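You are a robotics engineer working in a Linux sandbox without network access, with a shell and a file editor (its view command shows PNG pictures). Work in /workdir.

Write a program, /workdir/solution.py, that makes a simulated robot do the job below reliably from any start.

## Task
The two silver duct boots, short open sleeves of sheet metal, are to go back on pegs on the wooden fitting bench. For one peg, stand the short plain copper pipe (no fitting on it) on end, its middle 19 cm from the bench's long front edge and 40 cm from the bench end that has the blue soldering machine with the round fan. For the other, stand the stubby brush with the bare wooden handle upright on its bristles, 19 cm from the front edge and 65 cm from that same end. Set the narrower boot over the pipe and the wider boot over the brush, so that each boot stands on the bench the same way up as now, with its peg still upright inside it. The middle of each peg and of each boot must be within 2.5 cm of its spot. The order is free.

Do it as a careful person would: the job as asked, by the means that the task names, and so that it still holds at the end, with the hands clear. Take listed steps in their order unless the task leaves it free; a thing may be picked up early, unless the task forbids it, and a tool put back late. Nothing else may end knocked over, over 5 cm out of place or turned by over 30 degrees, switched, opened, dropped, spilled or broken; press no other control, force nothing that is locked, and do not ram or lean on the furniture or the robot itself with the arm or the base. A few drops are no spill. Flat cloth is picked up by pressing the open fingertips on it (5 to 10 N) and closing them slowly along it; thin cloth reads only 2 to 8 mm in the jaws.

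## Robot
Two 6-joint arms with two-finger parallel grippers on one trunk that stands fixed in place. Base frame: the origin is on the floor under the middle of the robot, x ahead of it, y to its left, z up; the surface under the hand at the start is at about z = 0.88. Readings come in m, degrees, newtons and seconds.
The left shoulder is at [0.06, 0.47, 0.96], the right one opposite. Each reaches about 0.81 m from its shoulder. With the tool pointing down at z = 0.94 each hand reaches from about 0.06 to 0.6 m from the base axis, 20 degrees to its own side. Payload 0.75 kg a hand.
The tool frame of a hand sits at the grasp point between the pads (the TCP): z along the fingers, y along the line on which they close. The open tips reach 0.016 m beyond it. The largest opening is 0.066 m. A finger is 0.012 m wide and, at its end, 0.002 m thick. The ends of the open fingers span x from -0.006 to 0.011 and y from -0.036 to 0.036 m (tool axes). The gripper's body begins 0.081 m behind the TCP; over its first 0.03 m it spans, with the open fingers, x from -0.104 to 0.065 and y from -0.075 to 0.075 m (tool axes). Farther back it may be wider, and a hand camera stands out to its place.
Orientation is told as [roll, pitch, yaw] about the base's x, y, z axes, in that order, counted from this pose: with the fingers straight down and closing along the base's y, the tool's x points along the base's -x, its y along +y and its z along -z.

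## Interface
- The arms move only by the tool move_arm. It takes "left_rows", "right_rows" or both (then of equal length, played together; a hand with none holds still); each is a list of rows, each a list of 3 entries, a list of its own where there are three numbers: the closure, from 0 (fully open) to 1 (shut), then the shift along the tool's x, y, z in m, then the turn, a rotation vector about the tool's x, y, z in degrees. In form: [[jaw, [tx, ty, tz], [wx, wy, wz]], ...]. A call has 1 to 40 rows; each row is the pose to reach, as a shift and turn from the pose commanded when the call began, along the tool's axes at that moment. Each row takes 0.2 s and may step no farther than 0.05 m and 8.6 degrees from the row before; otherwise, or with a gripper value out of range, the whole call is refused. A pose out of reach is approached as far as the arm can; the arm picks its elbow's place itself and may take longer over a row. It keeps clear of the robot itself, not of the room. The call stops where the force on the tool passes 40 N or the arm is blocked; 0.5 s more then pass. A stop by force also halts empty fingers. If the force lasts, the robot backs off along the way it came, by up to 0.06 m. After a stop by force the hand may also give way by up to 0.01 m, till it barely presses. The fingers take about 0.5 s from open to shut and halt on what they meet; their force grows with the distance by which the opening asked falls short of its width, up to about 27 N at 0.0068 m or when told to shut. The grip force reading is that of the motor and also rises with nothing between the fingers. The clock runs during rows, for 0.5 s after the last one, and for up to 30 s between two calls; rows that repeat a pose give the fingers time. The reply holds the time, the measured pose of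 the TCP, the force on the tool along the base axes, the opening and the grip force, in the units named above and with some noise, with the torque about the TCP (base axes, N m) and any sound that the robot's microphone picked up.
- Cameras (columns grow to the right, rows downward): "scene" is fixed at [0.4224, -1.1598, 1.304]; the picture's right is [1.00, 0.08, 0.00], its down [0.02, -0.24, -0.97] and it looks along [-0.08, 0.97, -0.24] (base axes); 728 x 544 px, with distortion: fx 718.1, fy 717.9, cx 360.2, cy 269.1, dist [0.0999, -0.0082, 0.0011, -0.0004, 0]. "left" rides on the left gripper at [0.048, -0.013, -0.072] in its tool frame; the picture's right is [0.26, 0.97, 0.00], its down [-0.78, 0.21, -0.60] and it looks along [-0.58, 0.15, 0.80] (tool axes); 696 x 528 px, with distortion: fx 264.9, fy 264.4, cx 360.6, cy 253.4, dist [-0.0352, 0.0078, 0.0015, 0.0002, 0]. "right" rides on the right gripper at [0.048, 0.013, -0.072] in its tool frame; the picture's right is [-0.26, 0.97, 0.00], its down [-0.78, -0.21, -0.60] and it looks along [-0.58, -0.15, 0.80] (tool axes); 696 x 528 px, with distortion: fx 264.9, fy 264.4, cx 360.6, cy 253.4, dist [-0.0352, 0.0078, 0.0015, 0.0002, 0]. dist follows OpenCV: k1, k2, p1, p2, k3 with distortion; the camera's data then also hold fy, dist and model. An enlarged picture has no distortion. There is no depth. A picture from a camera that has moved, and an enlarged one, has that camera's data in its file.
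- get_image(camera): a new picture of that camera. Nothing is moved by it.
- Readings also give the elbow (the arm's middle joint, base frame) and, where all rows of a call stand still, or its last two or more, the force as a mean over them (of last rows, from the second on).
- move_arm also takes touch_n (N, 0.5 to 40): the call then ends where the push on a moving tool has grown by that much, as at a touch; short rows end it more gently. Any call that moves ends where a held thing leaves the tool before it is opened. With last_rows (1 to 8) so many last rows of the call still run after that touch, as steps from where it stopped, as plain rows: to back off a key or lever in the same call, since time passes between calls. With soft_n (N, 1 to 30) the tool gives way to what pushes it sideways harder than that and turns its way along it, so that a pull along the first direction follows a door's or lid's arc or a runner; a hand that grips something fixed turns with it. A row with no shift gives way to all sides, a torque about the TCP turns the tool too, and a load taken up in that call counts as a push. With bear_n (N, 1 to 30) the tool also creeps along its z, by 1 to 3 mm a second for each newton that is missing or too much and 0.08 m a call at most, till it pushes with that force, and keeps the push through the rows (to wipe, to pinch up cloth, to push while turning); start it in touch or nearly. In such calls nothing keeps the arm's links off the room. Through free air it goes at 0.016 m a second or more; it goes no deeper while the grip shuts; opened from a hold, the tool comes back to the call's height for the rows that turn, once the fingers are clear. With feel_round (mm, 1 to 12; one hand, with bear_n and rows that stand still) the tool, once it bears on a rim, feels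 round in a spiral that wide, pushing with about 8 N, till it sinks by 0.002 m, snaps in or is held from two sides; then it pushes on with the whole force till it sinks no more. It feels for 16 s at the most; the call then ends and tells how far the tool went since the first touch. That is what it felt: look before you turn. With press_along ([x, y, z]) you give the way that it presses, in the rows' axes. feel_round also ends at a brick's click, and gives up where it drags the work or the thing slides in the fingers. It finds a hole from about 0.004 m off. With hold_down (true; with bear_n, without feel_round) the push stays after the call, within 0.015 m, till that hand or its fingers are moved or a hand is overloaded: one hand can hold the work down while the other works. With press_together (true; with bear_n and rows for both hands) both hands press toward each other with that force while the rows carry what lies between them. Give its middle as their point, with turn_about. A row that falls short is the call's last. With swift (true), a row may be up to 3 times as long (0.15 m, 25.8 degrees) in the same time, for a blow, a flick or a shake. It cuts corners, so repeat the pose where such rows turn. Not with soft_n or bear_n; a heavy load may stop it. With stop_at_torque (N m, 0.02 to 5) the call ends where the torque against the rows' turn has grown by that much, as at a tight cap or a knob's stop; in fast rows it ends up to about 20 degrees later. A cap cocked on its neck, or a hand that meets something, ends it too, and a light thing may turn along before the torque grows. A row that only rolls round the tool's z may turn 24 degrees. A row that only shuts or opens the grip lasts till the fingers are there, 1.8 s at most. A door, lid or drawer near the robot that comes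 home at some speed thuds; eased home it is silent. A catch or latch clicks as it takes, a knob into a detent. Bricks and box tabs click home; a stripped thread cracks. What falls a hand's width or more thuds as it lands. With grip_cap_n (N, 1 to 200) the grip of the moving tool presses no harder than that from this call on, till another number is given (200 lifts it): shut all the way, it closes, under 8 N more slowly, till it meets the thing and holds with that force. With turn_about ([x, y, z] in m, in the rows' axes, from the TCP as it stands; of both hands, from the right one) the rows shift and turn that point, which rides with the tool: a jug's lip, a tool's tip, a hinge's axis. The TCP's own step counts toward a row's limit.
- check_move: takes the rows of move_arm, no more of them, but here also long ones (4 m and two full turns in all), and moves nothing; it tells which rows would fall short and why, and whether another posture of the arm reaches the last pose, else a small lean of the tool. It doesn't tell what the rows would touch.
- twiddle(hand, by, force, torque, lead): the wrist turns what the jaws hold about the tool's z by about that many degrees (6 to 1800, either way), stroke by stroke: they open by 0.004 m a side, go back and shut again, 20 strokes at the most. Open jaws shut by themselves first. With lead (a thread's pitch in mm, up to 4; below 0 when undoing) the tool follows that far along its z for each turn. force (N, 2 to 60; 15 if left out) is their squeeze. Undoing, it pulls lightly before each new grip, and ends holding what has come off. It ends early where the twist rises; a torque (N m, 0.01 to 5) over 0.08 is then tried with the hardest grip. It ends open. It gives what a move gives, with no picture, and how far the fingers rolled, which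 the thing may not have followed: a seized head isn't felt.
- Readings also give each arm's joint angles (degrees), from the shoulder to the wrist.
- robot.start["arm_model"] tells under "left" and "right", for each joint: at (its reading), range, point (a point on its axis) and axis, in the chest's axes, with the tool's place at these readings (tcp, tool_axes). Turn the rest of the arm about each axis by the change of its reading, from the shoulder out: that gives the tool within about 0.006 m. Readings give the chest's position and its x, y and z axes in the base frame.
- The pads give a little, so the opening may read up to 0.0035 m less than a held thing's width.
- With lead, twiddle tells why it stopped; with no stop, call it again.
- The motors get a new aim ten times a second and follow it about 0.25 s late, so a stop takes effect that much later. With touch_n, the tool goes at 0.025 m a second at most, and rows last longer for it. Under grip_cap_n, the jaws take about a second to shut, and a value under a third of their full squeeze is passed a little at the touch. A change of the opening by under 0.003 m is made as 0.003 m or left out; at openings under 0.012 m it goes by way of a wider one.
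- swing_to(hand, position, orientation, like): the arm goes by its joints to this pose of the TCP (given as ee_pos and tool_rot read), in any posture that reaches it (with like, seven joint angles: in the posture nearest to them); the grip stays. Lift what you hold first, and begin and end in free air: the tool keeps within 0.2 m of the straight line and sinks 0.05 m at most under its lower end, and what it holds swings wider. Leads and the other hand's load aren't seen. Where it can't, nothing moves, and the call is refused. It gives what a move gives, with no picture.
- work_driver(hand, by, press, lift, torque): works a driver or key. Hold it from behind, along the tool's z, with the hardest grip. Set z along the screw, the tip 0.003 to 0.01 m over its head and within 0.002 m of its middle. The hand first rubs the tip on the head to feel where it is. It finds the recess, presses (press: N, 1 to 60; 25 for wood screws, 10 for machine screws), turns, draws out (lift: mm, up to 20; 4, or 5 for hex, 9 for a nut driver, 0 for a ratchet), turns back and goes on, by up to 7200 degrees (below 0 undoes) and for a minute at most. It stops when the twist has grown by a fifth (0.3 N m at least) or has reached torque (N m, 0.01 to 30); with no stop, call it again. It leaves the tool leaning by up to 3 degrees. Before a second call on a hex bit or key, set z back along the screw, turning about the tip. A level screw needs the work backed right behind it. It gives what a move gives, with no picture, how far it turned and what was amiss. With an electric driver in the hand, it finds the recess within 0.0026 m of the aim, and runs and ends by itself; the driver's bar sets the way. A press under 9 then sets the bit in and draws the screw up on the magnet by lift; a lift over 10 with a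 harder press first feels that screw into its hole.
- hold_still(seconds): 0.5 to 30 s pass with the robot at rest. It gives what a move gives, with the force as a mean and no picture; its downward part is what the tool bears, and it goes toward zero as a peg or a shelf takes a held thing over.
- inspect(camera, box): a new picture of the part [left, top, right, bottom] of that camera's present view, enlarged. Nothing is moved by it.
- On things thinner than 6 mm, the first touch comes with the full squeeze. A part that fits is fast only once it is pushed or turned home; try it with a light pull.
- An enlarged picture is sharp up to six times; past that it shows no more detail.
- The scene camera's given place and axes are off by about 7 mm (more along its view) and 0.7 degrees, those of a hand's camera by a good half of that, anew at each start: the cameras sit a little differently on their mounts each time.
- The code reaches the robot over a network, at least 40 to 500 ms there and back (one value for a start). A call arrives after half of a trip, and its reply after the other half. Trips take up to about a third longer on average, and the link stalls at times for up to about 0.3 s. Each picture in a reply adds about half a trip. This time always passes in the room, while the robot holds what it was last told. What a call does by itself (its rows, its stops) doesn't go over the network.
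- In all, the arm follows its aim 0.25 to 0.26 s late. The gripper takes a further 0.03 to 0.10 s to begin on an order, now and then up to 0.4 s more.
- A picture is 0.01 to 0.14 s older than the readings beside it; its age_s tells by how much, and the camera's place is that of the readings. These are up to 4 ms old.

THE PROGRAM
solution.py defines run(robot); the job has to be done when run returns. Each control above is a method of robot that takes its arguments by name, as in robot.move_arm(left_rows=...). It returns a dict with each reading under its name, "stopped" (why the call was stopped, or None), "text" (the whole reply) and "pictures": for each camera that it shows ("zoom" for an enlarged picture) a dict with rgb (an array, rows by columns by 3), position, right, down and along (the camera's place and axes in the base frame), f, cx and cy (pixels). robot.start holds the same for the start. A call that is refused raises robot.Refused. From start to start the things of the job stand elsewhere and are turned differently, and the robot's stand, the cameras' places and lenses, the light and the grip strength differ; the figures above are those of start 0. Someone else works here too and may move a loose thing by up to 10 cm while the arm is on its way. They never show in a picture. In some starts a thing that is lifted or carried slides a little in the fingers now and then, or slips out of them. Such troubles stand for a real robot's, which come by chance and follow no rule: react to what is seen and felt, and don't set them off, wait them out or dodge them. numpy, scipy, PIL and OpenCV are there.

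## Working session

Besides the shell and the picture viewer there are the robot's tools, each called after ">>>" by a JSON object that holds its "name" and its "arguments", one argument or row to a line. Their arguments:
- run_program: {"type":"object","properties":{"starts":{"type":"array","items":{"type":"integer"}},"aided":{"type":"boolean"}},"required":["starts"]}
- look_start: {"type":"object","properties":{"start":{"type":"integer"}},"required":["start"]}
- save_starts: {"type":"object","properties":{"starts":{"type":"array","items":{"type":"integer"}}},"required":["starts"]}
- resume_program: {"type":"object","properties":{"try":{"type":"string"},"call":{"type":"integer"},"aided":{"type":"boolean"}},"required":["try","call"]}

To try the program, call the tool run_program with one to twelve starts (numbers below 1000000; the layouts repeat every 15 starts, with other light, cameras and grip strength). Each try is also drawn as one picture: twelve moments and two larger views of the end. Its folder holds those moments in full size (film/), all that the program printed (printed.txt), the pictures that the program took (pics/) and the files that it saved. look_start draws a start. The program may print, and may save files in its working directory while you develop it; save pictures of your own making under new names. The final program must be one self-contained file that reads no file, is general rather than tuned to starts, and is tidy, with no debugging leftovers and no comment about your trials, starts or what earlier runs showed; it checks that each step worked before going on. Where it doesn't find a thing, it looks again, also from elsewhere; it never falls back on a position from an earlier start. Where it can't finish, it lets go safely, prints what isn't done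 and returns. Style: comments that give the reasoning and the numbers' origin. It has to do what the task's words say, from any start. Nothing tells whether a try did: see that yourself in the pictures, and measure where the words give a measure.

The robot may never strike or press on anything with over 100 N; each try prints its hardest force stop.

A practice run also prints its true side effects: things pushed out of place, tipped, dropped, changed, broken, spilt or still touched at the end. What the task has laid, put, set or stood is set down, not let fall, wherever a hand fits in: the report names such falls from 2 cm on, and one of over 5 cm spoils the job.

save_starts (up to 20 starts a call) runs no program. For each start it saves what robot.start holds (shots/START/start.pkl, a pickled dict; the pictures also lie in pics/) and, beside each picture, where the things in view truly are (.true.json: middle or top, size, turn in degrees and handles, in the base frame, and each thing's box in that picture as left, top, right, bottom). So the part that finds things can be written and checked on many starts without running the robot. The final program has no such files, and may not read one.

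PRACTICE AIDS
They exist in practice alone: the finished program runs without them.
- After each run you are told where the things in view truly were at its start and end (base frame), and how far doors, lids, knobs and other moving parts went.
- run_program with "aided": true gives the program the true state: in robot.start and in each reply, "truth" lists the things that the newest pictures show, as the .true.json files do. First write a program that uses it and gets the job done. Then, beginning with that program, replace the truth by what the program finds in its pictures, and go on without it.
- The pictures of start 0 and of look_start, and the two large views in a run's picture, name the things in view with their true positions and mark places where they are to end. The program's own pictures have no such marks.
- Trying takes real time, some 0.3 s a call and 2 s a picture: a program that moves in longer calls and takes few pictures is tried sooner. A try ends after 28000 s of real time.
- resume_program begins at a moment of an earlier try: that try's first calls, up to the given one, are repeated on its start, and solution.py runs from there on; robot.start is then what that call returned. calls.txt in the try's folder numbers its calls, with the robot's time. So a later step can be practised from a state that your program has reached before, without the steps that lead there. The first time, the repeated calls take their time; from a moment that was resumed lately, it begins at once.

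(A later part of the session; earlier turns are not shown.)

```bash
    return (outside + np.minimum(np.maximum(beside, beyond), 0)).min(-1)


def screened(points, eye, name):
    """Which points the thing hides from the eye; all in the thing's own frame."""
    sight = eye - points
    square = sight[..., 0]**2 + sight[..., 1]**2 + 1e-12
    nearest = -(points[..., 0] * sight[..., 0] + points[..., 1] * sight[..., 1]) / square
    hidden = False
    for z0, r0, z1, r1 in PIECES[name]:
        # Each piece is taken 1 mm smaller, so that it does not hide the lines on its own skin.
        inside = nearest**2 - (points[..., 0]**2 + points[..., 1]**2 - (min(r0, r1) - .001)**2) / square
        half = np.sqrt(np.maximum(inside, 0))
        enters, leaves = np.clip(nearest - half, 0, 1), np.clip(nearest + half, 0, 1)
        za, zb = (points[..., 2] + t * sight[..., 2] for t in (enters, leaves))
        z0, z1 = z0 + .001, z1 - .001
        if name in WALL:
            struck = (enters > 0) & (za > z0) & (za < z1) | (leaves < 1) & (zb > z0) & (zb < z1)
        else:
            struck = (np.maximum(za, zb) > z0) & (np.minimum(za, zb) < z1)
        hidden = hidden | struck & (leaves > enters)
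    return hidden


def around(r, angle, z):
    return np.stack(np.broadcast_arrays(r * np.cos(angle), r * np.sin(angle), z), -1)


def outline(name, eyes):
    """Points on the lines that a thing shows to each eye, in its frame: places, directions, stripe?, seen?"""
    bearing, off_axis = np.arctan2(eyes[:, 1:2], eyes[:, :1]), np.hypot(eyes[:, 1:2], eyes[:, :1])
    points, ways, stripe = [], [], []
    for z, r, n, bright in RINGS[name]:
        angle = np.tile(np.arange(n) * 2 * np.pi / n, (len(eyes), 1))
        points.append(around(r, angle, z))
        ways.append(around(1, angle + np.pi / 2, 0))
        stripe += [bright] * n
    first_flank = len(stripe)
    for z0, r0, z1, r1 in PIECES[name]:
        n = int((z1 - z0) / (.011 if name in WALL else .005))
        share = (np.arange(n) + .5) / n
        r = r0 + share * (r1 - r0)
        for side in (1, -1):
            angle = bearing + side * np.arccos(np.minimum(r / off_axis, 1))
            points.append(around(r, angle, z0 + share * (z1 - z0)))
            ways.append(unit(around(r1 - r0, angle, z1 - z0)))
            stripe += [0] * n
    points = np.concatenate(points, 1)
    seen = ~screened(points, eyes[:, None], name)
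    seen[:, first_flank:] &= off_axis > 2.5 * GIRTH[name]       # from near the axis, flanks merge with rings
    return points, np.concatenate(ways, 1), np.array(stripe), seen

E
cat > 3_vision.py <<'E'

# ------------------------------------------------------------------------------------------------ seeing

DIRECTIONS = 12     # lines are sorted by direction in steps of 15 degrees
Trace = namedtuple("Trace", "places pixels normals stripe seen shown")
Fit = namedtuple("Fit", "pose merit quality share tint")


def disc(radius):
    return cv2.getStructuringElement(cv2.MORPH_ELLIPSE, (2 * radius + 1,) * 2)


def direction_of(normals):
    return np.round(np.arctan2(normals[..., 1], normals[..., 0]) * DIRECTIONS / np.pi).astype(int) % DIRECTIONS


def spread_of(shift, lean, height=None, swing=None):
    """How far a pose may be off: shifts along the base axes, then turns about them (given in degrees)."""
    return np.array([shift, shift, height or shift, *np.radians([lean, lean, swing or lean])])


class View:
    """One picture of a hand's camera, freed of distortion, with its colours classed and its lines sorted.

    Colours are logarithms taken against the bench's wood in the same picture, which cancels exposure and cast.
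    The owner sets `pose` (the camera's best known pose) and `things` (what may hide something else).
    """

    def __init__(self, picture, tool, opening):
        self.pose = given_frame([picture[k] for k in ("right", "down", "along")], picture["position"])
        self.mount = inv(tool) @ self.pose
        self.things = {}
        self.f, self.centre = np.array([picture["f"], picture["fy"]]), np.array([picture["cx"], picture["cy"]])
        self.size = np.array(picture["rgb"].shape[1::-1])
        lens = np.array([[self.f[0], 0, self.centre[0]], [0, self.f[1], self.centre[1]], [0, 0, 1]])
        maps = cv2.initUndistortRectifyMap(lens, np.array(picture["dist"]), None, lens, self.size, cv2.CV_32FC1)
        self.rgb = cv2.remap(picture["rgb"], *maps, cv2.INTER_CUBIC, borderMode=cv2.BORDER_REPLICATE)
        log = np.log(cv2.GaussianBlur(self.rgb.astype(np.float32), (0, 0), 1) + 20)     # 20 tames grain in the dark
        colour = np.dstack([log.mean(2), log[..., 0] - log[..., 1], log[..., 1] - log[..., 2]])
        self.free = self._beside_fingers(colour[..., 0], opening)
        # Wood has a log(red / blue) of 0.3 to 0.5, steel and floor about 0; wood fills most of any picture.
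        warm = self.free & (colour[..., 1] + colour[..., 2] > .22)
        wood = np.median(colour[warm if warm.any() else self.free], 0)
        light, red, yellow = np.moveaxis(colour - wood, 2, 0)
        # Against wood, copper is 0.2 to 0.4 redder, the brush's handle about 0.12, and steel 0.35 less warm.
        classes = {"copper": (red - .12) / .08, "handle": np.minimum(red - .02, .27 - red) / .05,
                   "steel": np.minimum((-red - yellow - .1) / .1, (light + .9) / .3)}
        self.classes = {kind: cv2.dilate(np.clip(c, 0, 1), disc(1)) for kind, c in classes.items()}
        self.wooden = (red + yellow > -.42 * wood[1:].sum()) & (light > -1) | (self.rgb[..., 0] > 249)
        self.lines = self._lines(colour * np.float32([1, 3, 2]), log[..., 2])
        self.lines_near = np.array([[cv2.dilate(m, disc(4)) for m in kind] for kind in self.lines])

    def _beside_fingers(self, light, opening):
        """The pixels clear of the fingers. Their outline may be 12 px off with the mount, so there darkness decides."""
        hand = np.zeros(light.shape, np.uint8)
        for finger in fingers(opening):
            corners = np.clip(self.project(apply(inv(self.mount), finger)), -3000, 3000).astype(np.int32)
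            cv2.fillConvexPoly(hand, cv2.convexHull(corners), 1)
        core, fringe = cv2.erode(hand, disc(12)) > 0, cv2.dilate(hand, disc(14)) > 0
        dark = light < np.percentile(light[core], 30) + .3
        free = cv2.dilate((core | fringe & dark).astype(np.uint8), disc(6)) == 0
        free[[0, 1, -2, -1]] = free[:, [0, 1, -2, -1]] = False      # what lies outside is looked up on the border
        return free

    def _lines(self, colour, blue):
        """Strengths from 0 to 1 of edges and of bright stripes, for each direction, thinned to their crests.

        They level off, so that a faint line all round a thing counts for more than a short glaring one.
        """
        gx, gy = (cv2.Sobel(colour, -1, *order, scale=1 / 8) for order in ((1, 0), (0, 1)))
        slopes = [cv2.GaussianBlur(p.sum(2), (0, 0), .7) for p in (gx * gx, gx * gy, gy * gy)]
        # A boot's rim stands out best in blue; it is 2 px wide from afar and 8 px in the hand.
        bends = [[cv2.Sobel(cv2.GaussianBlur(blue, (0, 0), blur), -1, *order, scale=-(blur + .4) / 4)
                  for order in ((2, 0), (1, 1), (0, 2))] for blur in (.8, 2.8)]

        def toward(tensor, angle):
            c, s = np.float32([np.cos(angle), np.sin(angle)])
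            return c * c * tensor[0] + 2 * c * s * tensor[1] + s * s * tensor[2]

        lines = np.zeros((2, DIRECTIONS) + blue.shape, np.float32)
        for k in range(DIRECTIONS):
            across, along = np.pi * k / DIRECTIONS + np.array([0, np.pi / 2])
            edge = np.sqrt(np.abs(toward(slopes, across))) - 1.5 * np.sqrt(np.abs(toward(slopes, along)))
            stripe = np.max([toward(b, across) - 2 * np.abs(toward(b, along)) for b in bends], 0)
            for kind, strength in enumerate(np.maximum([edge, stripe], 0)):
                crest = cv2.dilate(strength, np.ones((5, 5), np.uint8)) + 1e-6
                lines[kind, k] = strength / (strength + .015) * (strength / crest)**2 * self.free
        lines[1] = np.maximum(lines[1], .6 * lines[0])      # before glaring wood a rim is just an edge
        return lines

    def project(self, places):
        """Pixels of places in the camera's frame."""
        return self.centre + self.f * places[..., :2] / np.maximum(places[..., 2:], .005)

    def index(self, pixels):
        p = np.clip(pixels + .5, 0, self.size - 1).astype(int)
        return p[..., 1], p[..., 0]

    def shows(self, places, but=None):
        """Which places (camera frame) lie in the picture, behind neither a finger nor a thing."""
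        shown = self.free[self.index(self.project(places))] & (places[..., 2] > .02)
        for name, pose in self.things.items():
            if name != but:
                to_thing = inv(pose) @ self.pose
                shown &= ~screened(apply(to_thing, places), to_thing[:3, 3], name)
        return shown

    def trace(self, name, poses):
        """Where the outline of a thing would lie in the picture, for each pose."""
        to_camera = inv(self.pose) @ poses
        points, ways, stripe, seen = outline(name, inv(to_camera)[:, :3, 3])
        places = apply(to_camera, points)
        pixels = self.project(places)
        way = self.project(apply(to_camera, points + 1e-4 * ways)) - pixels
        return Trace(places, pixels, unit(way[..., ::-1] * [1, -1]), stripe, seen, seen & self.shows(places, name))

    def tint(self, name, poses, patches=None):
        """How well, from 0 to 1, the colours agree with a thing at each pose."""
        to_camera = inv(self.pose) @ poses
        eyes = inv(to_camera)[:, None, :3, 3]
        agree = []
        for kind, r, heights, angles in PATCHES[name][:patches]:
            z, angle = lattice(heights, np.radians(angles)).T
            points = around(r, angle + np.arctan2(eyes[..., 1], eyes[..., 0]), z)
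            places = apply(to_camera, points)
            shown = ~screened(points, eyes, name) & self.shows(places, name)
            colour = self.classes[kind][self.index(self.project(places))]
            agree.append(((colour * shown).sum(1) + .3) / (shown.sum(1) + 1))
        return np.min(agree, 0)

    def rate(self, name, poses, lines):
        """Merit of each pose and its parts: mean line strength (0.2 by chance), share of the outline in view, tint."""
        t = self.trace(name, poses)
        strength = lines[(t.stripe, direction_of(t.normals)) + self.index(t.pixels)]
        quality = (strength * t.shown).sum(1) / (t.shown.sum(1) + 1)
        share, tint = t.shown.sum(1) / (t.seen.sum(1) + 1), self.tint(name, poses)
        return (quality - .2 + .4 * np.minimum(tint - .55, 0)) * np.sqrt(share), quality, share, tint

    def match(self, pixels, normals, stripe, reach):
        """How many pixels along its normal the best line lies from each point, and how strong it is."""
        steps = np.linspace(-reach, reach, 2 * min(reach, 8) + 1)
        at = self.index(pixels[..., None, :] + steps[:, None] * normals[..., None, :])
        strength = self.lines[(stripe[:, None], direction_of(normals)[..., None]) + at]
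        strength = strength * np.exp(-(steps / reach)**2 / 1.5)
        weight = strength**4 + 1e-9
        return (weight * steps).sum(-1) / weight.sum(-1), strength.max(-1)

    def pull(self, name, poses, reach):
        """Weighted equations, slopes @ nudge = offsets, for the nudge that lays the outline on the lines."""
        t = self.trace(name, poses)
        offsets, strength = self.match(t.pixels, t.normals, t.stripe, reach)
        depth = np.maximum(t.places[..., 2:], .02)
        sideways = t.normals * self.f / depth
        forward = -(sideways * t.places[..., :2]).sum(-1, keepdims=True) / depth
        by_shift = np.concatenate([sideways, forward], -1) @ self.pose[:3, :3].T
        by_turn = np.cross(apply(self.pose, t.places) - middle(name, poses)[:, None], by_shift)
        weight = strength * t.shown / (.6 * reach)
        return np.concatenate([by_shift, by_turn], -1) * weight[..., None], offsets * weight

    def find(self, name, homes, spread):
        """The best fit of a thing near any of some poses: thousands are tried roughly, the best pulled onto the lines."""
        rng = np.random.default_rng(0)
        homes = homes.reshape(-1, 4, 4)
        homes = homes[np.arange(max(2000, 5 * len(homes))) % len(homes)]
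        by = rng.normal(size=(len(homes), 6)) * spread * .8
        merit = self.rate(name, nudged(name, homes, by), self.lines_near)[0]
        for keep, reaches in ((250, (10, 6, 4)), (30, (5, 3, 3, 2, 2))):
            best = np.argsort(-merit)[:keep]
            homes, by = homes[best], by[best]
            for reach in reaches:
                slopes, offsets = self.pull(name, nudged(name, homes, by), reach)
                across = np.swapaxes(slopes, 1, 2)
                by = by + np.linalg.solve(across @ slopes + np.diag(spread**-2),
                                          across @ offsets[..., None] - (by / spread**2)[..., None])[..., 0]
            poses = nudged(name, homes, by)
            merit, *parts = self.rate(name, poses, self.lines)
            merit = merit - .004 * ((by / spread)**2).sum(1)
        best = np.argmax(merit)
        return Fit(poses[best], merit[best], *(part[best] for part in parts))

    def search(self, name, places, lying):
        """The best fit of a thing that stands, or lies, at one of many places on the bench; None if no colour fits."""
        high = places + UP * (.015 if lying else .8 * HEIGHT[name])
        # Seen from less than 35 degrees above, rings flatten to lines and match anything in the room behind.
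        places = places[unit(self.pose[:3, 3] - high)[:, 2] > np.sin(np.radians(35))]
        headings = np.radians(np.arange(0, 180 if name == "pipe" else 360, 15)) if lying else None
        homes = resting(name, places[:, None], headings).reshape(-1, 4, 4)
        tint = self.tint(name, homes, patches=1) if len(homes) else np.zeros(0)
        homes = homes[np.argsort(-tint)[:min(np.sum((tint > .15) & (tint != .3)), 1200)]]
        return self.find(name, homes, spread_of(.007, 3, .012, 7 if lying else 3)) if len(homes) else None

    def bench_edge(self, inward, offsets, lengths, height):
        """Rays to both ends of the longest straight line that has wood on its inward side only, or None.

        The picture is read along a grid on the bench's plane: `offsets` along `inward`, `lengths` along the line.
        """
        along = np.abs(np.cross(UP, inward))

        def seen_at(offset, length):
            return apply(inv(self.pose), offset[..., None] * inward + length[..., None] * along + height * UP)

        offset, length = np.meshgrid(offsets, lengths, indexing="ij")
        places = seen_at(offset, length)
        shown, wooden = self.shows(places), self.wooden[self.index(self.project(places))]
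        step = shown & wooden
        for k in range(1, 7):
            step &= np.roll(shown & wooden, -k, 0) & np.roll(shown & ~wooden, k, 0)
        offset, length = offset[7:-7][step[7:-7]], length[7:-7][step[7:-7]]
        if not len(offset):
            return None
        slopes = np.arange(-.25, .25, .005)[:, None, None]      # the bench's turn and the camera's error: 14 degrees
        through = np.random.default_rng(0).integers(len(offset), size=(100, 1))
        on_line = np.abs(offset - offset[through] - slopes * (length - length[through])) < .004
        on_line = on_line.reshape(-1, len(offset))[np.argmax(on_line.sum(-1))]
        if on_line.sum() * (lengths[1] - lengths[0]) < .15:     # longer than the side of any loose thing
            return None
        offset, length = offset[on_line], length[on_line]
        pixels = self.project(seen_at(np.polyval(np.polyfit(length, offset, 1), length), length))
        ends = pixels[[np.argmin(length), np.argmax(length)]]
        normal = unit((ends[1] - ends[0])[::-1] * [1, -1])
        off, strength = self.match(pixels, np.tile(normal, (len(pixels), 1)), np.zeros(len(pixels), int), 3)
        share = np.linalg.norm(pixels - ends[0], axis=1) / np.linalg.norm(ends[1] - ends[0])
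        ends = ends + np.polyval(np.polyfit(share, off, 1, w=strength + .01), [0, 1])[:, None] * normal
        return unit(np.column_stack([(ends - self.centre) / self.f, [1, 1]]))

E
cat > 4_world.py <<'E'

# ----------------------------------------------------------------------------------------- what is known

class World:
    """A Kalman filter over both arms' errors, the bench and the things that rest on it.

    An arm's readings are off mainly by a fixed amount in each joint, and its camera by a fixed amount on its
    mount. What these leave unexplained (`play`) is estimated afresh for each picture, and holds till the next.
    """
    SIZES = {**{(side, part): 6 for side in ("left", "right") for part in ("joints", "mount", "play")},
             "bench": 4,                            # its corner's x, y and z, and its turn
             **{name: 3 for name in ORDER}}         # the middle's x and y, and the heading if it lies
    JOINT_ERRORS = (1.0, .7, .7, 2.0, 1.2, 2.5)     # degrees; at the hand they add up to the stated 2 to 6
    MOUNT_ERRORS = spread_of(.003, .3)
    PLAY = spread_of(.0015, .3)
    GATE = 30       # chi-square beyond which a sighting of up to six numbers contradicts what is known

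    def __init__(self):
        ends = np.cumsum(list(self.SIZES.values()))
        self.slot = {key: slice(end - size, end) for (key, size), end in zip(self.SIZES.items(), ends)}
        self.x, self.cov = np.zeros(ends[-1]), np.eye(ends[-1])
        for side in ("left", "right"):
            self.reset((side, "joints"), 0, self.JOINT_ERRORS)
            self.reset((side, "mount"), 0, self.MOUNT_ERRORS)
        # Only the bench's height is given; its edges may be anywhere in reach till they are seen.
        self.reset("bench", (0, 0, .88, 0), (1, 1, .005, .1))
        self.edges_seen = [0, 0]        # agreeing sightings of the front edge and of the end
        self.lying = {}                 # for each thing whose place is known: does it lie?
        self.views = []                 # the last pictures, kept to tell where the bench is bare

    def reset(self, key, mean, spread):
        s = self.slot[key]
        self.x[s], self.cov[s], self.cov[:, s] = mean, 0, 0
        self.cov[s, s] = np.diag(np.square(spread))

    def update(self, misfit):
        """Takes in a sighting, given as its misfit (in standard deviations) for a state, unless it contradicts."""
        root = np.linalg.cholesky(self.cov)
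        best = least_squares(lambda u: np.r_[u, misfit(self.x + root @ u)], np.zeros(len(self.x)), max_nfev=6)
        if 2 * best.cost > self.GATE:
            return False
        self.x, self.cov = self.x + root @ best.x, root @ inv(best.jac.T @ best.jac) @ root.T
        return True

    def part(self, key, x=None):
        return (self.x if x is None else x)[self.slot[key]]

    def error(self, side, part, x=None):
        by = self.part((side, part), x)
        return frame(rotation(by[3:]), by[:3])

    def tool(self, arm, x=None):
        joints = arm.q + self.part((arm.side, "joints"), x)
        return arm.kinematics.forward(joints) @ self.error(arm.side, "play", x)

    def camera(self, arm, view, x=None):
        return self.tool(arm, x) @ view.mount @ self.error(arm.side, "mount", x)

    def bench(self, x=None):
        """Origin at the corner by the soldering machine (on the robot's right), x inward, y along the front edge."""
        state = self.part("bench", x)
        return frame(rotation(state[3] * UP), state[:3])

    def on_bench(self, from_front, from_end):
        return apply(self.bench(), lattice(from_front, from_end, 0))

    @property
    def level(self):
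        return self.part("bench")[2]

    def spot(self, name):
        return self.on_bench(*SPOT[name])[0]

    def pose(self, name, x=None):
        state = self.part(name, x)
        return resting(name, np.r_[state[:2], self.part("bench", x)[2]], state[2] if self.lying[name] else None)

    def place(self, name):
        return np.r_[self.part(name)[:2], self.level]

    @property
    def things(self):
        return {name: self.pose(name) for name in self.lying}

    def put(self, name, pose):
        """Notes where a thing is thought to be; so loosely that the next sighting alone decides."""
        self.lying[name] = bool(tilt(pose) > 45)
        self.reset(name, (*middle(name, pose)[:2], np.arctan2(pose[1, 2], pose[0, 2])), (.03, .03, .3))

    def forget(self, name):
        self.lying.pop(name, None)

    def observe(self, arm, view, carried):
        """Learns what it can from a new picture. `carried` is what the hand holds. Returns the things seen."""
        self.reset((arm.side, "play"), 0, self.PLAY)
        self.views = self.views[-11:] + [view]

        def refresh():
            view.pose, view.things = self.camera(arm, view), {**self.things, **carried}

        refresh()
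        self._see_edges(arm, view)
        seen, missing = set(), set(ORDER) - set(self.lying) - set(carried)
        for name in sorted(self.lying, key=lambda n: np.linalg.norm(self.place(n) - view.pose[:3, 3])):
            refresh()
            pose = self.pose(name)
            far = np.linalg.norm(middle(name, pose) - view.pose[:3, 3])
            share = view.rate(name, pose[None], view.lines)[2][0]
            if share < .45 or far > .55:
                continue
            fit = view.find(name, pose, spread_of(.005 + .025 * far, 3))
            if self._likely(name, fit) and (self._see_thing(arm, view, name, fit) or self._adopt(arm, view, name, fit)):
                seen.add(name)
            elif share > .75 and far < .45:
                missing.add(name)
                self.forget(name)
        for name in ("wide", "narrow", "pipe", "brush"):        # the plainest first, so they explain their lines
            if name in missing:
                refresh()
                if self._search(arm, view, name):
                    seen.add(name)
        refresh()
        return seen

    @staticmethod
    def _likely(name, fit):
        # The brush is wood on wood, so its lines are faint, and its two colours have to make up for that.
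        return fit.share > .4 and fit.tint > .5 and fit.quality > (.27 if name == "brush" else .36)

    def _search(self, arm, view, name):
        # The strip of the bench in the arms' reach, in steps that the fit's spread bridges.
        places = lattice(np.arange(.15, .66, .008), np.arange(-.7, .6, .008), self.level)
        if min(self.edges_seen):
            places = places[(apply(inv(self.bench()), places)[:, :2] > 0).all(1)]
        fits = [view.search(name, places, lying) for lying in ([False] if name in WALL else [False, True])]
        fits = [f for f in fits if f and self._likely(name, f) and f.share > .6 and f.tint > .6]
        return bool(fits) and self._adopt(arm, view, name, max(fits, key=lambda f: f.merit))

    def _adopt(self, arm, view, name, fit):
        """Takes a fit for the thing's new place, if it rests on the bench there."""
        before = self.x.copy(), self.cov.copy(), dict(self.lying)
        self.put(name, fit.pose)
        if self._see_thing(arm, view, name, fit):
            return True
        self.x, self.cov, self.lying = before
        return False

    def _see_thing(self, arm, view, name, fit):
        slopes, offsets = view.pull(name, fit.pose[None], 2)
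        q, r = np.linalg.qr(slopes[0] * .4)     # neighbouring points err alike, so each counts for less
        wanted = q.T @ offsets[0] * .4
        # The shapes are true to about 1 mm and a degree, and their size, which tells the distance, to 1.5 %.
        sight = np.r_[middle(name, fit.pose) - view.pose[:3, 3], 0, 0, 0]
        doubt = np.diag(spread_of(.001, 1)**2) + .015**2 * np.outer(sight, sight)
        weigh = inv(np.linalg.cholesky(np.eye(6) + r @ doubt @ r.T))

        def misfit(x):
            pose = view.pose @ inv(self.camera(arm, view, x)) @ self.pose(name, x)
            nudge = np.r_[middle(name, pose) - middle(name, fit.pose), np.cross(fit.pose[:3, 2], pose[:3, 2])]
            return weigh @ (r @ nudge - wanted)

        return self.update(misfit)

    def _see_edges(self, arm, view):
        grids = ((np.arange(.05, .45, .003), np.arange(-.8, .8, .005)),
                 (np.arange(-.9, -.3, .003), np.arange(.1, .7, .004)))
        for k, inward in enumerate((AHEAD, LEFT)):
            eye = view.pose[:3, 3]
            rays = view.bench_edge(inward, *grids[k], self.level) if eye[2] > self.level + .15 else None
            # From outside an edge the bench's side shows as well, and could be taken for more of the top.
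            if rays is None or (rays @ view.pose[:3, :3].T @ inward).min() > .1:
                continue

            def misfit(x):
                bench, camera = self.bench(x), self.camera(arm, view, x)
                plane = unit(np.cross(bench[:3, 1 - k], bench[:3, 3] - camera[:3, 3]))
                return rays @ camera[:3, :3].T @ plane * view.f[0]      # in pixels, and good to about one

            self.edges_seen[k] += self.update(misfit)
            view.pose = self.camera(arm, view)

    def bare(self, places, radius):
        """Which places have plain wood all round them, as far as the last pictures show."""
        points = places[:, None] + around(*lattice(np.linspace(0, radius, 6), np.radians(np.arange(0, 360, 15))).T, 0)
        shown = wood = np.zeros(points.shape[:2], bool)
        for view in self.views:
            seen_at = apply(inv(view.pose), points)
            shows = view.shows(seen_at)
            shown, wood = shown | shows, wood | shows & view.wooden[view.index(view.project(seen_at))]
        return (wood.mean(1) > .7) & ((shown & ~wood).mean(1) < .03)

E
cat > 5_arm.py <<'E'

# ------------------------------------------------------------------------------------------------ moving

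class Trouble(Exception):
    """A step did not work; the job looks again and tries anew."""


class Slipped(Trouble):
    """The thing has left the fingers."""


class Arm:
    """Moves one hand to true poses, allowing for the errors that the filter has found and for friction."""
    # Degrees by which friction keeps each joint behind its command; a little less than the readings show,
    # since falling short is safer than overshooting.
    FRICTION = np.array([.1, .7, .55, .15, .3, .1])

    def __init__(self, robot, side, world):
        self.robot, self.side, self.world = robot, side, world
        chest = given_frame(robot.start["chest axes"], robot.start["chest position"])
        self.kinematics = Kinematics(robot.start["arm_model"][side], chest)
        self.jaw, self.lead = 0.0, np.zeros(6)      # lead: how far each joint's command is ahead of the joint
        self.load, self.held = None, None           # the thing in the hand, and its pose in tool axes
        self._read(robot.start)

    def _read(self, reply):
        self.reading = tool_pose(reply[self.side + "_ee_pos"], *reply[self.side + "_tool_rot"])
        self.q = self.kinematics.solve(self.reading)
        self.opening = reply[self.side + "_grip_width"]

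    @property
    def pose(self):
        return self.world.tool(self)

    @property
    def carried(self):
        return {self.load: self.pose @ self.held} if self.load else {}

    def _send(self, steps):
        rows = [[self.jaw, s[:3, 3].tolist(), Rotation.from_matrix(s[:3, :3]).as_rotvec(degrees=True).tolist()]
                for s in steps]
        reply = self.robot.move_arm(**{self.side + "_rows": rows})
        self._read(reply)
        # Fingers that have lost their load close up to 0; even a boot's wall keeps them 3 mm apart.
        if self.load and self.opening < (.0012 if self.load in WALL else .012):
            raise Slipped(f"{WORDS[self.load]} slipped out of the fingers")
        if reply["stopped"]:
            self.lead[:] = 0
            raise Trouble(f"the {self.side} arm was stopped: {reply['stopped']}")

    def follow(self, poses):
        """Goes through poses that lie at most 25 mm and 5 degrees apart, which leaves room for the lead."""
        forward = self.kinematics.forward
        path = self.kinematics.solve(poses @ inv(self.world.error(self.side, "play")))
        path = np.unwrap(np.vstack([self.q, path - self.world.part((self.side, "joints"))]), period=360, axis=0)
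        leads = [self.lead]
        for step in np.diff(path, axis=0):      # a joint that turns round must first take up its friction
            change = np.sign(step) * np.minimum(5 * np.abs(step), 1)
            leads.append(np.clip(leads[-1] + change, -self.FRICTION, self.FRICTION))
        commands = path + leads
        for k in range(0, len(poses), 40):
            self._send(inv(forward(commands[k])) @ forward(commands[k + 1:k + 41]))
        self.lead = np.clip((commands[-1] - self.q + 180) % 360 - 180, -self.FRICTION, self.FRICTION)

    def line(self, goal, step=.02):
        start = self.pose
        far, angle = apart(start, goal)
        share = np.linspace(0, 1, int(max(far / step, angle / 5)) + 3)[1:, None]
        swing = Rotation.from_matrix(start[:3, :3].T @ goal[:3, :3]).as_rotvec()
        self.follow(frame(start[:3, :3] @ rotation(share * swing), start[:3, 3] + share * (goal - start)[:3, 3]))

    def reach(self, goal, step=.02, within=.002):
        """A straight move, aimed anew twice at most: more could pile up force against something in the way."""
        self.line(goal, step)
        for _ in range(2):
            far, angle = apart(self.pose, goal)
            if far < within and angle < 1.5:
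                break
            self.line(goal, step)

    def travel(self, goal):
        """A long move by the joints, arched as high as it takes to keep hand and load clear of the things."""
        share = np.linspace(0, 1, 121)
        start, end = self.kinematics.solve(np.array([self.pose, goal]))
        plain = self.kinematics.forward(start + share[:, None] * (end - start))
        arches = np.array([-.04, 0, .02, .04, .07, .1, .15])
        paths = raised(plain, arches[:, None] * np.minimum(1, 5 * np.minimum(share, 1 - share)))
        tried = paths[:, 3:-3:3]
        cost = self.kinematics.strain(tried) + crowding(tried, self.opening, self.world.things, self.world.level)
        if self.load:
            cost += closeness(apply(tried @ self.held, hull(self.load)), self.world.things, self.world.level)
        path = paths[np.argmin(cost.mean(1) + 5 * np.abs(arches))]
        far, angle = apart(path[:-1], path[1:])
        rows = np.cumsum(np.maximum(far / .02, angle / 4))
        self.follow(path[1 + np.minimum(np.searchsorted(rows, np.arange(1, rows[-1] + 1)), len(rows) - 1)])

    def set_opening(self, opening):
        self.jaw = 1 - opening / FULL_OPENING
        self._send(np.array([np.eye(4)] * 2))

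    def look(self):
        """Takes a picture, measures how the load sits in the fingers, and returns the resting things seen."""
        view = View(self.robot.get_image(camera=self.side)["pictures"][self.side], self.reading, self.opening)
        if self.load:
            view.pose = self.world.camera(self, view)
            # Mostly the load sits as it did; the wider spread is for when it has slid or swung.
            fits = [view.find(self.load, self.pose @ self.held, s) for s in (spread_of(.004, 4), spread_of(.012, 12))]
            fit = fits[int(fits[1].merit > fits[0].merit + .03)]
            if fit.quality > .27 and fit.share > .2:
                self.held = inv(self.pose) @ fit.pose
        return self.world.observe(self, view, self.carried)

E
cat > 6_plan.py <<'E'

# ---------------------------------------------------------------------------------------------- planning

PAD = .007          # things are gripped this far beyond the TCP, midway along the pads
HOVER = .045        # the last look before a grip, with the fingertips still clear of the thing
HIGH = .1           # the first look, from where a thing that was moved by 10 cm is still in view
WALL_RELEASE = .015     # the opening that frees a boot's wall; a wider one would bring a finger near the peg
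Grasp = namedtuple("Grasp", "cost arm tool held opening")


def closeness(points, things, level):
    """A cost for points that come within 25 mm of a thing or the bench; under 6 mm (twice our error) is barred."""
    gaps = np.array([points[..., 2].min(-1) - level] + [gap(points, name, pose) for name, pose in things.items()])
    return (shortfall(gaps, .025, .012) + BARRED * (gaps < .006)).sum(0)


def crowding(tools, opening, things, level, gripped=None):
    """The cost of hand poses for what they come near. The fingers may near the bench and the gripped thing."""
    others = {name: pose for name, pose in things.items() if name != gripped}
    # The body keeps 2 cm more from the bench, for the low clutter there that is not modelled.
    return (closeness(apply(tools, HAND_BODY), things, level + .02)
            + closeness(apply(tools, fingers(opening).reshape(-1, 3)), others, -1 if gripped else level))


def grips(name, pose):
    """Ways to hold a thing: (cost, the tool's pose in the thing's frame)."""
    def at(point, lean, yaw):
        return backed(tool_pose(point, 0, lean, yaw), PAD)

    if name in WALL:        # by the wall, 16 mm under the rim; the hand may lean along the wall to gain reach
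        return [(abs(lean) / 50, at(around(side * WALL[name], np.radians(yaw + 90), .074), lean, yaw))
                for lean in (0, -15, -30, -45) for yaw in range(0, 360, 15) for side in (1, -1)]
    if tilt(pose) < 45:     # near the top, so that it hangs steadily
        return [(abs(lean) / 100, at((0, 0, HEIGHT[name] - .024), lean, yaw))
                for lean in (0, -15, -30, -40, -50) for yaw in range(0, 360, 15)]
    # A lying peg is taken from above, a little over its middle, with the hand leaning toward the peg's top:
    # once the peg is upright the hand then slopes down to it, clear of the bench. Turned half round, the
    # hand has its camera on the side of the peg's top, and sees less of the foot.
    below = np.degrees(np.arctan2(-pose[2, 1], -pose[2, 0]))
    return [(abs(lean - 65) / 30 + 10 * (height - .06) + flip, at((0, 0, height), (2 * flip - 1) * lean, below + 180 * flip))
            for lean in (60, 65, 70, 80, 90) for flip in (0, 1) for height in (.06, .07)]


def lift_for(name, things, *places):
    """How high a thing is lifted at places: a boot with a peg in the way clears it by 25 mm, all else stays low."""
    over = [HEIGHT[peg] for peg, pose in things.items() for place in places
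            if name in WALL and peg in BOOT_OF and level_distance(middle(peg, pose), place) < GIRTH[name]]
    return max(over, default=.02) + .025


def placings(arm, name, held, place, things):
    """Tool poses that stand a held thing on a place, turned every 15 degrees, and their costs."""
    goal = frame(pos=place)
    tools = frame(turn(UP, np.arange(0, 360, 15)), place) @ inv(held)[..., None, :, :]
    others = {n: pose for n, pose in things.items() if n != name}
    cost = sum(arm.kinematics.strain(t) for t in (tools, raised(tools, lift_for(name, others, place)), backed(tools, HOVER)))
    cost += crowding(tools, WALL_RELEASE if name in WALL else FULL_OPENING, {**others, name: goal}, place[2], name)
    if name in WALL:
        others = {n: pose for n, pose in others.items() if n != PEG_OF[name] or level_distance(middle(n, pose), place) > .025}
    return tools, cost + closeness(apply(goal, hull(name)), others, -1)


def best_grasp(arms, name, place, things):
    """The arm and grip that take a thing up and stand it on a place at the least cost."""
    poses, plans = [things[name]], []
    if name == "pipe" and tilt(poses[0]) > 45:      # either end of the pipe will do as its foot
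        poses.append(poses[0] @ frame(turn(AHEAD, 180), UP * HEIGHT[name]))
    lift = lift_for(name, things, middle(name, poses[0]))
    for pose in poses:
        base, held = (np.array(column) for column in zip(*grips(name, pose)))
        tools, held = pose @ held, inv(held)
        for opening, extra in ((.03, 0), (WALL_RELEASE, 2)) if name in WALL else ((FULL_OPENING, 0), (.05, 1)):
            near = base + extra + crowding(tools, opening, things, place[2], name)
            near += crowding(backed(tools, HOVER), opening, things, place[2], name)
            for arm in arms:
                cost = near + sum(arm.kinematics.strain(t) for t in (tools, raised(tools, lift), backed(tools, HIGH)))
                keep = np.argsort(cost)[:40]
                goals, more = placings(arm, name, held[keep], place, things)
                q = arm.kinematics.solve(tools[keep])
                more += np.abs(arm.kinematics.solve(goals) - q[:, None]).max(-1) / 150      # short ways are safer
                total = cost[keep] + more.min(1) + np.abs(q[:, 5]) / 200
                best = keep[np.argmin(total)]
                plans.append(Grasp(total.min(), arm, tools[best], held[best], opening))
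    return min(plans, key=lambda plan: plan.cost)


def vantage(arms, point, distance, yaw=0):
    """An arm and a pose that point the fingers at a point, which puts it amid the picture's unobstructed half."""
    lean, swing = lattice(np.arange(0, 41, 5), np.arange(-90, 91, 15)).T
    tools = backed(frame(turn(UP, yaw + swing) @ turn(LEFT, -lean) @ TOOL_DOWN, point), distance)
    costs = np.array([arm.kinematics.strain(tools) + lean / 10 + np.abs(swing) / 60
                      + level_distance(arm.kinematics.shoulder, point) for arm in arms])
    which, best = np.unravel_index(np.argmin(costs), costs.shape)
    return arms[which], tools[best]

E
cat > 7_job.py <<'E'

# ----------------------------------------------------------------------------------------------- the job

ALLOWED = .025      # from the task
GOOD = .015         # a thing seen farther off is moved again; the rest is kept for the error of seeing
WIDTHS = {"pipe": (.02, .033), "brush": (.017, .035), "narrow": (.0012, .011), "wide": (.0012, .011)}


class Job:
    def __init__(self, robot):
        self.world = World()
        self.arms = [Arm(robot, side, self.world) for side in ("right", "left")]
        self.busy = list(self.arms)     # the arms that are out over the work

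    def park(self, arm):
        """High, in front of its own shoulder: out of the other arm's way and clear of the work."""
        side = np.sign(arm.kinematics.shoulder[1])
        arm.jaw = 0.0
        arm.travel(tool_pose((.3, .42 * side, self.world.level + .28), yaw=-25 * side))

    def use(self, arm=None):
        for other in self.busy:
            if other is not arm:
                self.park(other)
        self.busy = [arm] if arm else []

    def look_at(self, place, distance=.26, yaw=0):
        arm, tool = vantage(self.arms, place, distance, yaw)
        self.use(arm)
        arm.jaw = 0.0
        arm.travel(tool)
        return arm.look()

    def survey(self, near=None):
        """Looks till the bench's edges and all four things are known: near a place first, then all over."""
        def row(x, *ys):
            return [np.array([x, y, self.world.level]) for y in ys]

        # One picture covers 20 cm ahead by 60 cm across; the front row also shows the edges.
        views = [(place, 0) for place in row(.3, -.4) + row(.43, -.3) + row(.29, -.18, .1) + row(.43, .2)]
        least = 0 if min(self.world.edges_seen) else len(views)
        views += [(place, yaw) for yaw in (25, -25) for place in row(.3, .35, -.05, -.5) + row(.5, -.35, 0, .3)]
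        if near is not None:
            views = [(near, yaw) for yaw in (0, 50, -50)] + views
        for count, (place, yaw) in enumerate(views, 1):
            self.look_at(place, yaw=yaw)
            if count >= least and min(self.world.edges_seen) >= 2 and len(self.world.lying) == len(ORDER):
                return
        lost = [WORDS[name] for name in ORDER if name not in self.world.lying]
        raise Trouble("could not find " + (" or ".join(lost) or "the bench's edges"))

    def in_place(self, name, within=GOOD):
        world = self.world
        if world.lying.get(name, True) or level_distance(world.place(name), world.spot(name)) > within:
            return False
        return name not in WALL or self.in_place(PEG_OF[name], within) and self.boot_round(PEG_OF[name]) == name

    def boot_round(self, peg):
        inside = [boot for boot in WALL if boot in self.world.lying
                  and level_distance(self.world.place(boot), self.world.place(peg)) < WALL[boot]]
        return inside[0] if inside else None

    def target(self, name):
        """Where a thing is to go: a peg on its spot, a boot midway between its spot and its peg."""
        spot = self.world.spot(name)
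        return (spot + self.world.place(PEG_OF[name])) / 2 if name in WALL else spot

    def free_places(self, name, start):
        """Bare places, nearest first, that leave a hand's room round both spots and the other things."""
        world = self.world
        places = world.on_bench(np.arange(GIRTH[name] + .03, .3, .02), np.arange(GIRTH[name] + .03, 1, .02))
        room = [level_distance(places, world.spot(boot)) - .07 - GIRTH[boot] for boot in WALL]
        room += [gap(places[:, None] + .01 * UP, other, pose) - .07 for other, pose in world.things.items() if other != name]
        places = places[np.min(room, 0) > GIRTH[name]]
        places = places[world.bare(places, GIRTH[name] + .015)]
        return places[np.argsort(level_distance(places, start))]

    def plan(self, name):
        """The next move toward putting a thing in its place: that thing's own, or that of one in its way."""
        things, place = self.world.things, self.target(name)
        own = best_grasp(self.arms, name, place, things)
        if own.cost < 8:        # roomy enough; a cost of 8 is about two near misses of 7 mm
            return name, place, own
        plans = [(own.cost, name, place, own)]
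        for other in things:
            if other != name and other != PEG_OF.get(name):
                rest = {n: pose for n, pose in things.items() if n != other}
                then = best_grasp(self.arms, name, place, rest).cost
                if then < own.cost - 4:
                    for aside in self.free_places(other, self.world.place(other))[:40:8]:
                        grasp = best_grasp(self.arms, other, aside, things)
                        plans.append((then + 4 + grasp.cost / 2, other, aside, grasp))
        cost, name, place, grasp = min(plans, key=lambda plan: plan[0])
        if grasp.cost >= BARRED:
            raise Trouble(f"found no safe way to move {WORDS[name]}")
        return name, place, grasp

    def take(self, name, grasp):
        """Nears a thing in two stages with a look at each, grips it and checks the grip."""
        arm, world = grasp.arm, self.world
        planned = world.things
        self.use(arm)
        arm.jaw = 0.0
        arm.travel(backed(grasp.tool, HIGH))
        for back in (HOVER, 0):
            seen = arm.look()
            for other, pose in planned.items():
                if other not in world.lying or apart(world.pose(other), pose)[0] > .025:
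                    raise Trouble(f"{WORDS[other]} is not where it was")
            if name not in seen and not back:
                world.forget(name)
                raise Trouble(f"could not make out {WORDS[name]} from close by")
            tool = world.pose(name) @ inv(planned[name]) @ grasp.tool
            if not back:
                arm.set_opening(grasp.opening)
                arm.line(backed(tool, .015), step=.01)
            arm.reach(backed(tool, back), step=.02 if back else .005, within=.004 if back else .002)
        if apart(arm.pose, tool)[0] > .007:
            raise Trouble(f"the fingers did not get round {WORDS[name]}")
        held = inv(arm.pose) @ world.pose(name) @ inv(planned[name]) @ grasp.tool @ grasp.held
        arm.set_opening(0)
        if not WIDTHS[name][0] < arm.opening < WIDTHS[name][1]:
            arm.set_opening(grasp.opening)
            raise Trouble(f"the grip on {WORDS[name]} failed")
        arm.load, arm.held = name, held
        world.forget(name)

    def set_down(self, arm, place):
        """Carries the load over a place and stands it there, minding how it sits in the fingers on the way down."""
        name, world = arm.load, self.world
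        foot = (arm.pose @ arm.held)[:3, 3]
        lift = lift_for(name, world.things, foot, place)
        arm.line(raised(arm.pose, max(world.level + lift - foot[2], .01)), step=.012)
        arm.look()
        tools, cost = placings(arm, name, arm.held, place, world.things)
        cost += np.abs(arm.kinematics.solve(tools) - arm.q).max(-1) / 150
        if cost.min() >= BARRED:
            raise Trouble(f"there is no room to set {WORDS[name]} down")
        tool = tools[np.argmin(cost)]
        planned = world.things
        if name == "narrow":        # the peg is left 5 mm off the middle, away from the finger inside
            place = place + .005 * unit((tool[:3, 3] - place) * [1, 1, 0])

        def upright(height):
            """The hand's pose, nearest to the planned one, that has the load upright at a height over the place."""
            rot = swung_to((tool @ arm.held)[:3, 2]).T @ tool[:3, :3]
            return frame(rot, place + height * UP - rot @ arm.held[:3, 3])

        arm.travel(upright(lift))
        for height in (lift, .07, .015) if lift > .07 else (lift, .015):
            arm.reach(upright(height), step=.012, within=.003)
            arm.look()
            for other, pose in planned.items():
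                if other not in world.lying or apart(world.pose(other), pose)[0] > .012:
                    raise Trouble(f"{WORDS[other]} is not where it was")
            arm.reach(upright(height), within=.003) if apart(arm.pose, upright(height))[0] > .003 else None
        self.touch_down(arm, upright(0))
        self.let_go(arm)

    @staticmethod
    def touch_down(arm, goal):
        """Lowers the hand in steps till the bench holds it up. Friction masks the force, but the lag tells."""
        arm.line(raised(goal, .005), step=.004)
        lag = 0
        for _ in range(8):
            before = arm.pose[2, 3]
            arm.line(raised(goal, before - .003 - goal[2, 3]))
            lag = max(0, lag + .002 - (before - arm.pose[2, 3]))
            if arm.pose[2, 3] < goal[2, 3] - .005 or lag > .0025 and arm.pose[2, 3] < goal[2, 3] + .004:
                return
        raise Trouble(f"{WORDS[arm.load]} does not come down on the bench")

    def let_go(self, arm):
        name, pose = arm.load, arm.pose @ arm.held
        arm.load = None
        self.world.put(name, pose)
        arm.set_opening(WALL_RELEASE if name in WALL else FULL_OPENING)
        self.withdraw(arm)

    def withdraw(self, arm):
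        """Draws an empty hand out along its fingers, then up till it is over the tallest thing."""
        if arm.pose[2, 3] < self.world.level + .15:
            arm.line(backed(raised(arm.pose, .005), HOVER), step=.008)
            arm.line(raised(arm.pose, max(self.world.level + .15 - arm.pose[2, 3], .01)))

    def move(self, name, place, grasp):
        arm, start = grasp.arm, self.world.place(name)
        try:
            self.take(name, grasp)
            try:
                self.set_down(arm, place)
            except Slipped:
                raise
            except Trouble as trouble:
                print(trouble)
                self.set_down(arm, self.free_places(name, start)[0])
        except Trouble as trouble:
            print(trouble)
            place = arm.pose[:3, 3] * [1, 1, 0] + self.world.level * UP
            arm.load = None
            self.withdraw(arm)
        if name not in self.look_at(place, .22):
            self.world.forget(name)
        if len(self.world.lying) < len(ORDER):
            self.survey(place)

    def work(self):
        self.survey()
        for _ in range(16):
            todo = [name for name in ORDER if not self.in_place(name)]
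            if not todo:
                break
            self.move(*self.plan(todo[0]))
        self.use(None)


def run(robot):
    job = Job(robot)
    job.work()
    for name in ORDER:
        if not job.in_place(name, ALLOWED):
            print("Not done:", WORDS[name])
E
cd ..; cat > debug.py <<'E'

# ================================================================ debug tail (dev only)
import pickle, builtins, traceback, time
_OUT = open('out.txt', 'w'); _LOG = []; _TRUE = {}; _T = [0]
_NAMES={'pipe':'rough pipe end','brush':'paste brush','narrow':'hundred millimetre duct collar','wide':'hundred and fifty millimetre duct collar'}
np.set_printoptions(suppress=True, linewidth=250, precision=1)
def dbg(*a): builtins.print(f"{_T[0]:6.1f} #{len(_LOG)}", *a, file=_OUT, flush=True)
def print(*a): dbg('PRINT', *a); builtins.print(*a)
class _Spy:
    def __init__(s, robot): s.r = robot; s.start = robot.start; s.Refused = robot.Refused; s.note(robot.start)
    def note(s, r):
        _T[0] = r.get('time', _T[0])
        for t in r.get('truth', []):
            for n, f in _NAMES.items():
                if t['name'] == f: _TRUE[n] = t
    def __getattr__(s, k):
        def call(**kw):
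            r = getattr(s.r, k)(**kw); _LOG.append((k, kw, r)); s.note(r); return r
        return call
def _wrap(cls, name, after=None, before=None):
    f = getattr(cls, name); static = isinstance(cls.__dict__[name], staticmethod)
    def g(*a, **k):
        if before: before(*a, **k)
        r = f(*a, **k)
        if after: after(r, *a, **k)
        return r
    setattr(cls, name, staticmethod(g) if static else g)
def _terr(n, pose):
    if n not in _TRUE: return ''
    return f"e{(middle(n, pose) - _TRUE[n]['centre']) * 1000} t{tilt(pose):.0f}/{_TRUE[n]['tilt']}"
def _follow(r, arm, poses):
    far, ang = apart(arm.pose, poses[-1]); rep = _LOG[-1][2]
    dbg('   mv', arm.side[0], len(poses), (arm.pose[:3, 3] * 1000).round(), 'err', (arm.pose - poses[-1])[:3, 3] * 1000, f'{ang:.1f}', 'F', np.round(rep[arm.side + '_contact_force']), 'w', arm.opening)
def _look(r, arm):
    w = arm.world
    dbg(' look', arm.side[0], 'edges', w.edges_seen, 'bench', w.part('bench') * 1000, '|', *[f"{n}{'L' * w.lying[n]} {w.place(n)[:2] * 1000} {_terr(n, w.pose(n))} |" for n in sorted(r)], *[f"HELD {n} {_terr(n, p)} tilt {tilt(p):.1f}" for n, p in arm.carried.items()])
_wrap(Arm, 'follow', _follow); _wrap(Arm, 'look', _look)
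_wrap(Arm, 'set_opening', lambda r, arm, o: dbg('   jaw', o, arm.opening))
_wrap(View, 'find', lambda r, v, n, homes, s: dbg(f'      fit {n} n={homes.size // 16} m{r.merit:.2f} q{r.quality:.2f} s{r.share:.2f} t{r.tint:.2f} tilt{tilt(r.pose):.0f}', (middle(n, r.pose) * 1000).round()))
_wrap(World, 'update', lambda r, w, m: r or dbg('      gate rejects', m.__qualname__.split('.')[1]))
_wrap(Job, 'plan', lambda r, j, n: dbg('PLAN', n, '->', r[0], (r[1] * 1000).round(), f'cost {r[2].cost:.1f}', r[2].arm.side, 'open', r[2].opening, 'q', r[2].arm.kinematics.solve(r[2].tool).round(), f'lean {180 - tilt(r[2].tool):.0f}'))
for _n in ('set_down', 'touch_down', 'let_go', 'survey', 'park'):
    _wrap(Job, _n, before=lambda *a, _n=_n, **k: dbg('STEP', _n))
_run = run
def run(robot):
    spy = _Spy(robot); t = time.process_time()
    try: _run(spy)
    except Exception: dbg('CRASH', traceback.format_exc()); raise
    finally:
        dbg('END cpu', round(time.process_time() - t))
        if not hasattr(robot, 'replay'): pickle.dump((robot.start, _LOG), open('log.pkl', 'wb'))
E
cat > build.sh <<'E'
cd /workdir/dev; cat src/*.py > core.py
if [ "$1" = final ]; then cp core.py ../solution.py; else cat core.py debug.py > ../solution.py; fi
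E
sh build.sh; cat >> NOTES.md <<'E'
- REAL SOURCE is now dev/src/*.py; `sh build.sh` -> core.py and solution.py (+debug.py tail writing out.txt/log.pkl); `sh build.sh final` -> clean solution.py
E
cat > t.py <<'E'
import pickle,time
from core import *
np.set_printoptions(suppress=True,linewidth=200,precision=1)
from data import CORNER,NAMES,tpose
import json
class R: pass
for s in range(15):
    r=R(); r.start=pickle.load(open(f'/workdir/shots/{s}/start.pkl','rb'))
    j=Job(r); w=j.world; w.reset('bench',(*CORNER[s],0),(.01,)*4)
    tr={}
    import glob
    for f in glob.glob(f'/workdir/shots/{s}/pics/*.true.json'):
        d=json.load(open(f)); d=d if isinstance(d,list) else d.get('things',d)
        for t in d:
            for n,full in NAMES.items():
                if t['name']==full: tr[n]=t
    for n,t in tr.items(): w.put(n,tpose(n,t))
    w.bare=lambda p,r: np.ones(len(p),bool)
    line=f'{s} {len(tr)}:'; t0=time.time()
    for k in range(8):
        todo=[n for n in ORDER if not j.in_place(n)]
        if not todo: break
        try: n,p,g=j.plan(todo[0])
        except Trouble as e: line+=str(e); break
        line+=f" {n}{'*' if n!=todo[0] else ''} {g.arm.side[0]} {g.cost:.1f} l{180-tilt(g.tool):.0f} o{g.opening*1000:.0f} |"
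        w.put(n,frame(pos=p))
    print(line,round(time.time()-t0,1))
for p in [(.3,-.4),(.43,-.3),(.29,-.18),(.29,.1),(.43,.2),(.44,.07),(.44,-.18),(.5,0)]:
    a,T=vantage(j.arms,np.r_[p,.88],.26); print(p,a.side,T[:3,3]*1000,round(180-tilt(T)),a.kinematics.solve(T),a.kinematics.strain(T))
E
python t.py
```

```text
0 4: brush l 0.6 l30 o66 | pipe r 2.2 l25 o66 | narrow r 2.2 l0 o30 | wide l 0.4 l0 o30 | 1.0
1 4: brush l 0.3 l15 o66 | pipe r 0.9 l25 o66 | narrow r 2.3 l0 o30 | wide l 0.3 l0 o30 | 1.0
2 4: brush l 0.5 l15 o66 | pipe r 0.9 l25 o66 | narrow r 2.4 l0 o30 | wide l 0.3 l0 o30 | 0.9
3 4: brush r 2.2 l30 o66 | pipe r 1.4 l30 o66 | narrow r 2.3 l0 o30 | wide l 0.4 l0 o30 | 1.0
4 4: brush l 0.4 l15 o66 | pipe r 0.9 l25 o66 | narrow r 2.3 l0 o30 | wide l 0.3 l0 o30 | 0.9
5 4: brush l 1.0 l40 o66 | pipe r 1.3 l25 o66 | narrow r 2.4 l0 o30 | wide l 0.4 l0 o30 | 1.0
6 4: brush l 0.4 l15 o66 | pipe r 1.9 l20 o66 | narrow r 2.4 l0 o30 | wide l 0.2 l0 o30 | 0.9
7 4: brush l 0.3 l15 o66 | pipe r 0.9 l25 o66 | narrow r 2.3 l0 o30 | wide l 0.5 l0 o30 | 1.0
8 4: brush l 0.5 l15 o66 | pipe r 2.5 l25 o66 | narrow r 2.5 l0 o30 | wide l 0.2 l0 o30 | 0.9
9 4: brush l 1.0 l50 o66 | narrow* r 0.1 l0 o30 | pipe r 1.3 l25 o66 | narrow r 2.3 l0 o30 |found no safe way to move the wider boot 3.4
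10 4: brush l 0.3 l15 o66 | pipe r 0.9 l25 o66 | narrow r 2.3 l0 o30 | wide l 0.2 l0 o30 | 0.9
11 4: brush l 0.6 l40 o66 | pipe r 2.5 l20 o66 | narrow r 2.4 l0 o30 | wide l 0.4 l0 o30 | 1.0
12 4: brush l 0.6 l15 o66 | pipe r 0.9 l25 o66 | narrow r 2.3 l0 o30 | wide l 0.2 l0 o30 | 0.9
13 4: brush l 0.4 l30 o66 | pipe r 1.8 l30 o66 | narrow r 2.3 l0 o30 | wide l 0.4 l0 o30 | 1.0
14 4: brush l 0.3 l15 o66 | pipe r 2.2 l30 o66 | narrow r 2.2 l0 o30 | wide l 0.3 l0 o30 | 0.9
(0.3, -0.4) right [ 300. -400. 1140.] 0 [ 16.2 -18.7  94.    0.  104.8  16.2] 0.0
(0.43, -0.3) right [ 430. -300. 1140.] 0 [ 24.7  12.8  57.7   0.  109.6  24.6] 0.0
(0.29, -0.18) right [ 290. -180. 1140.] 0 [ 51.6   4.4  69.1   0.  106.5  51.5] 0.0
(0.29, 0.1) left [ 290.  100. 1140.] 0 [ 58.1  20.4  46.1   0.  113.5  58.1] 0.011708026349890842
(0.43, 0.2) left [ 407.3  200.  1139. ] 5 [ 39.3  17.6  50.9  -3.3 107.6  38.1] 0.0
(0.44, 0.07) left [ 375.    87.4 1131.1] 15 [ 54.3  24.3  43.2  -9.6 100.7  36.5] 0.10848591191198656
(0.44, -0.18) right [ 417.3 -180.  1139. ] 5 [ 40.4  23.7  41.2  -3.4 111.3  39. ] 0.21983368098595696
(0.5, 0) right [ 404.8  -54.9 1115.6] 25 [53.9 23.4 50.2 -9.9 83.5 23. ] 0.0
```

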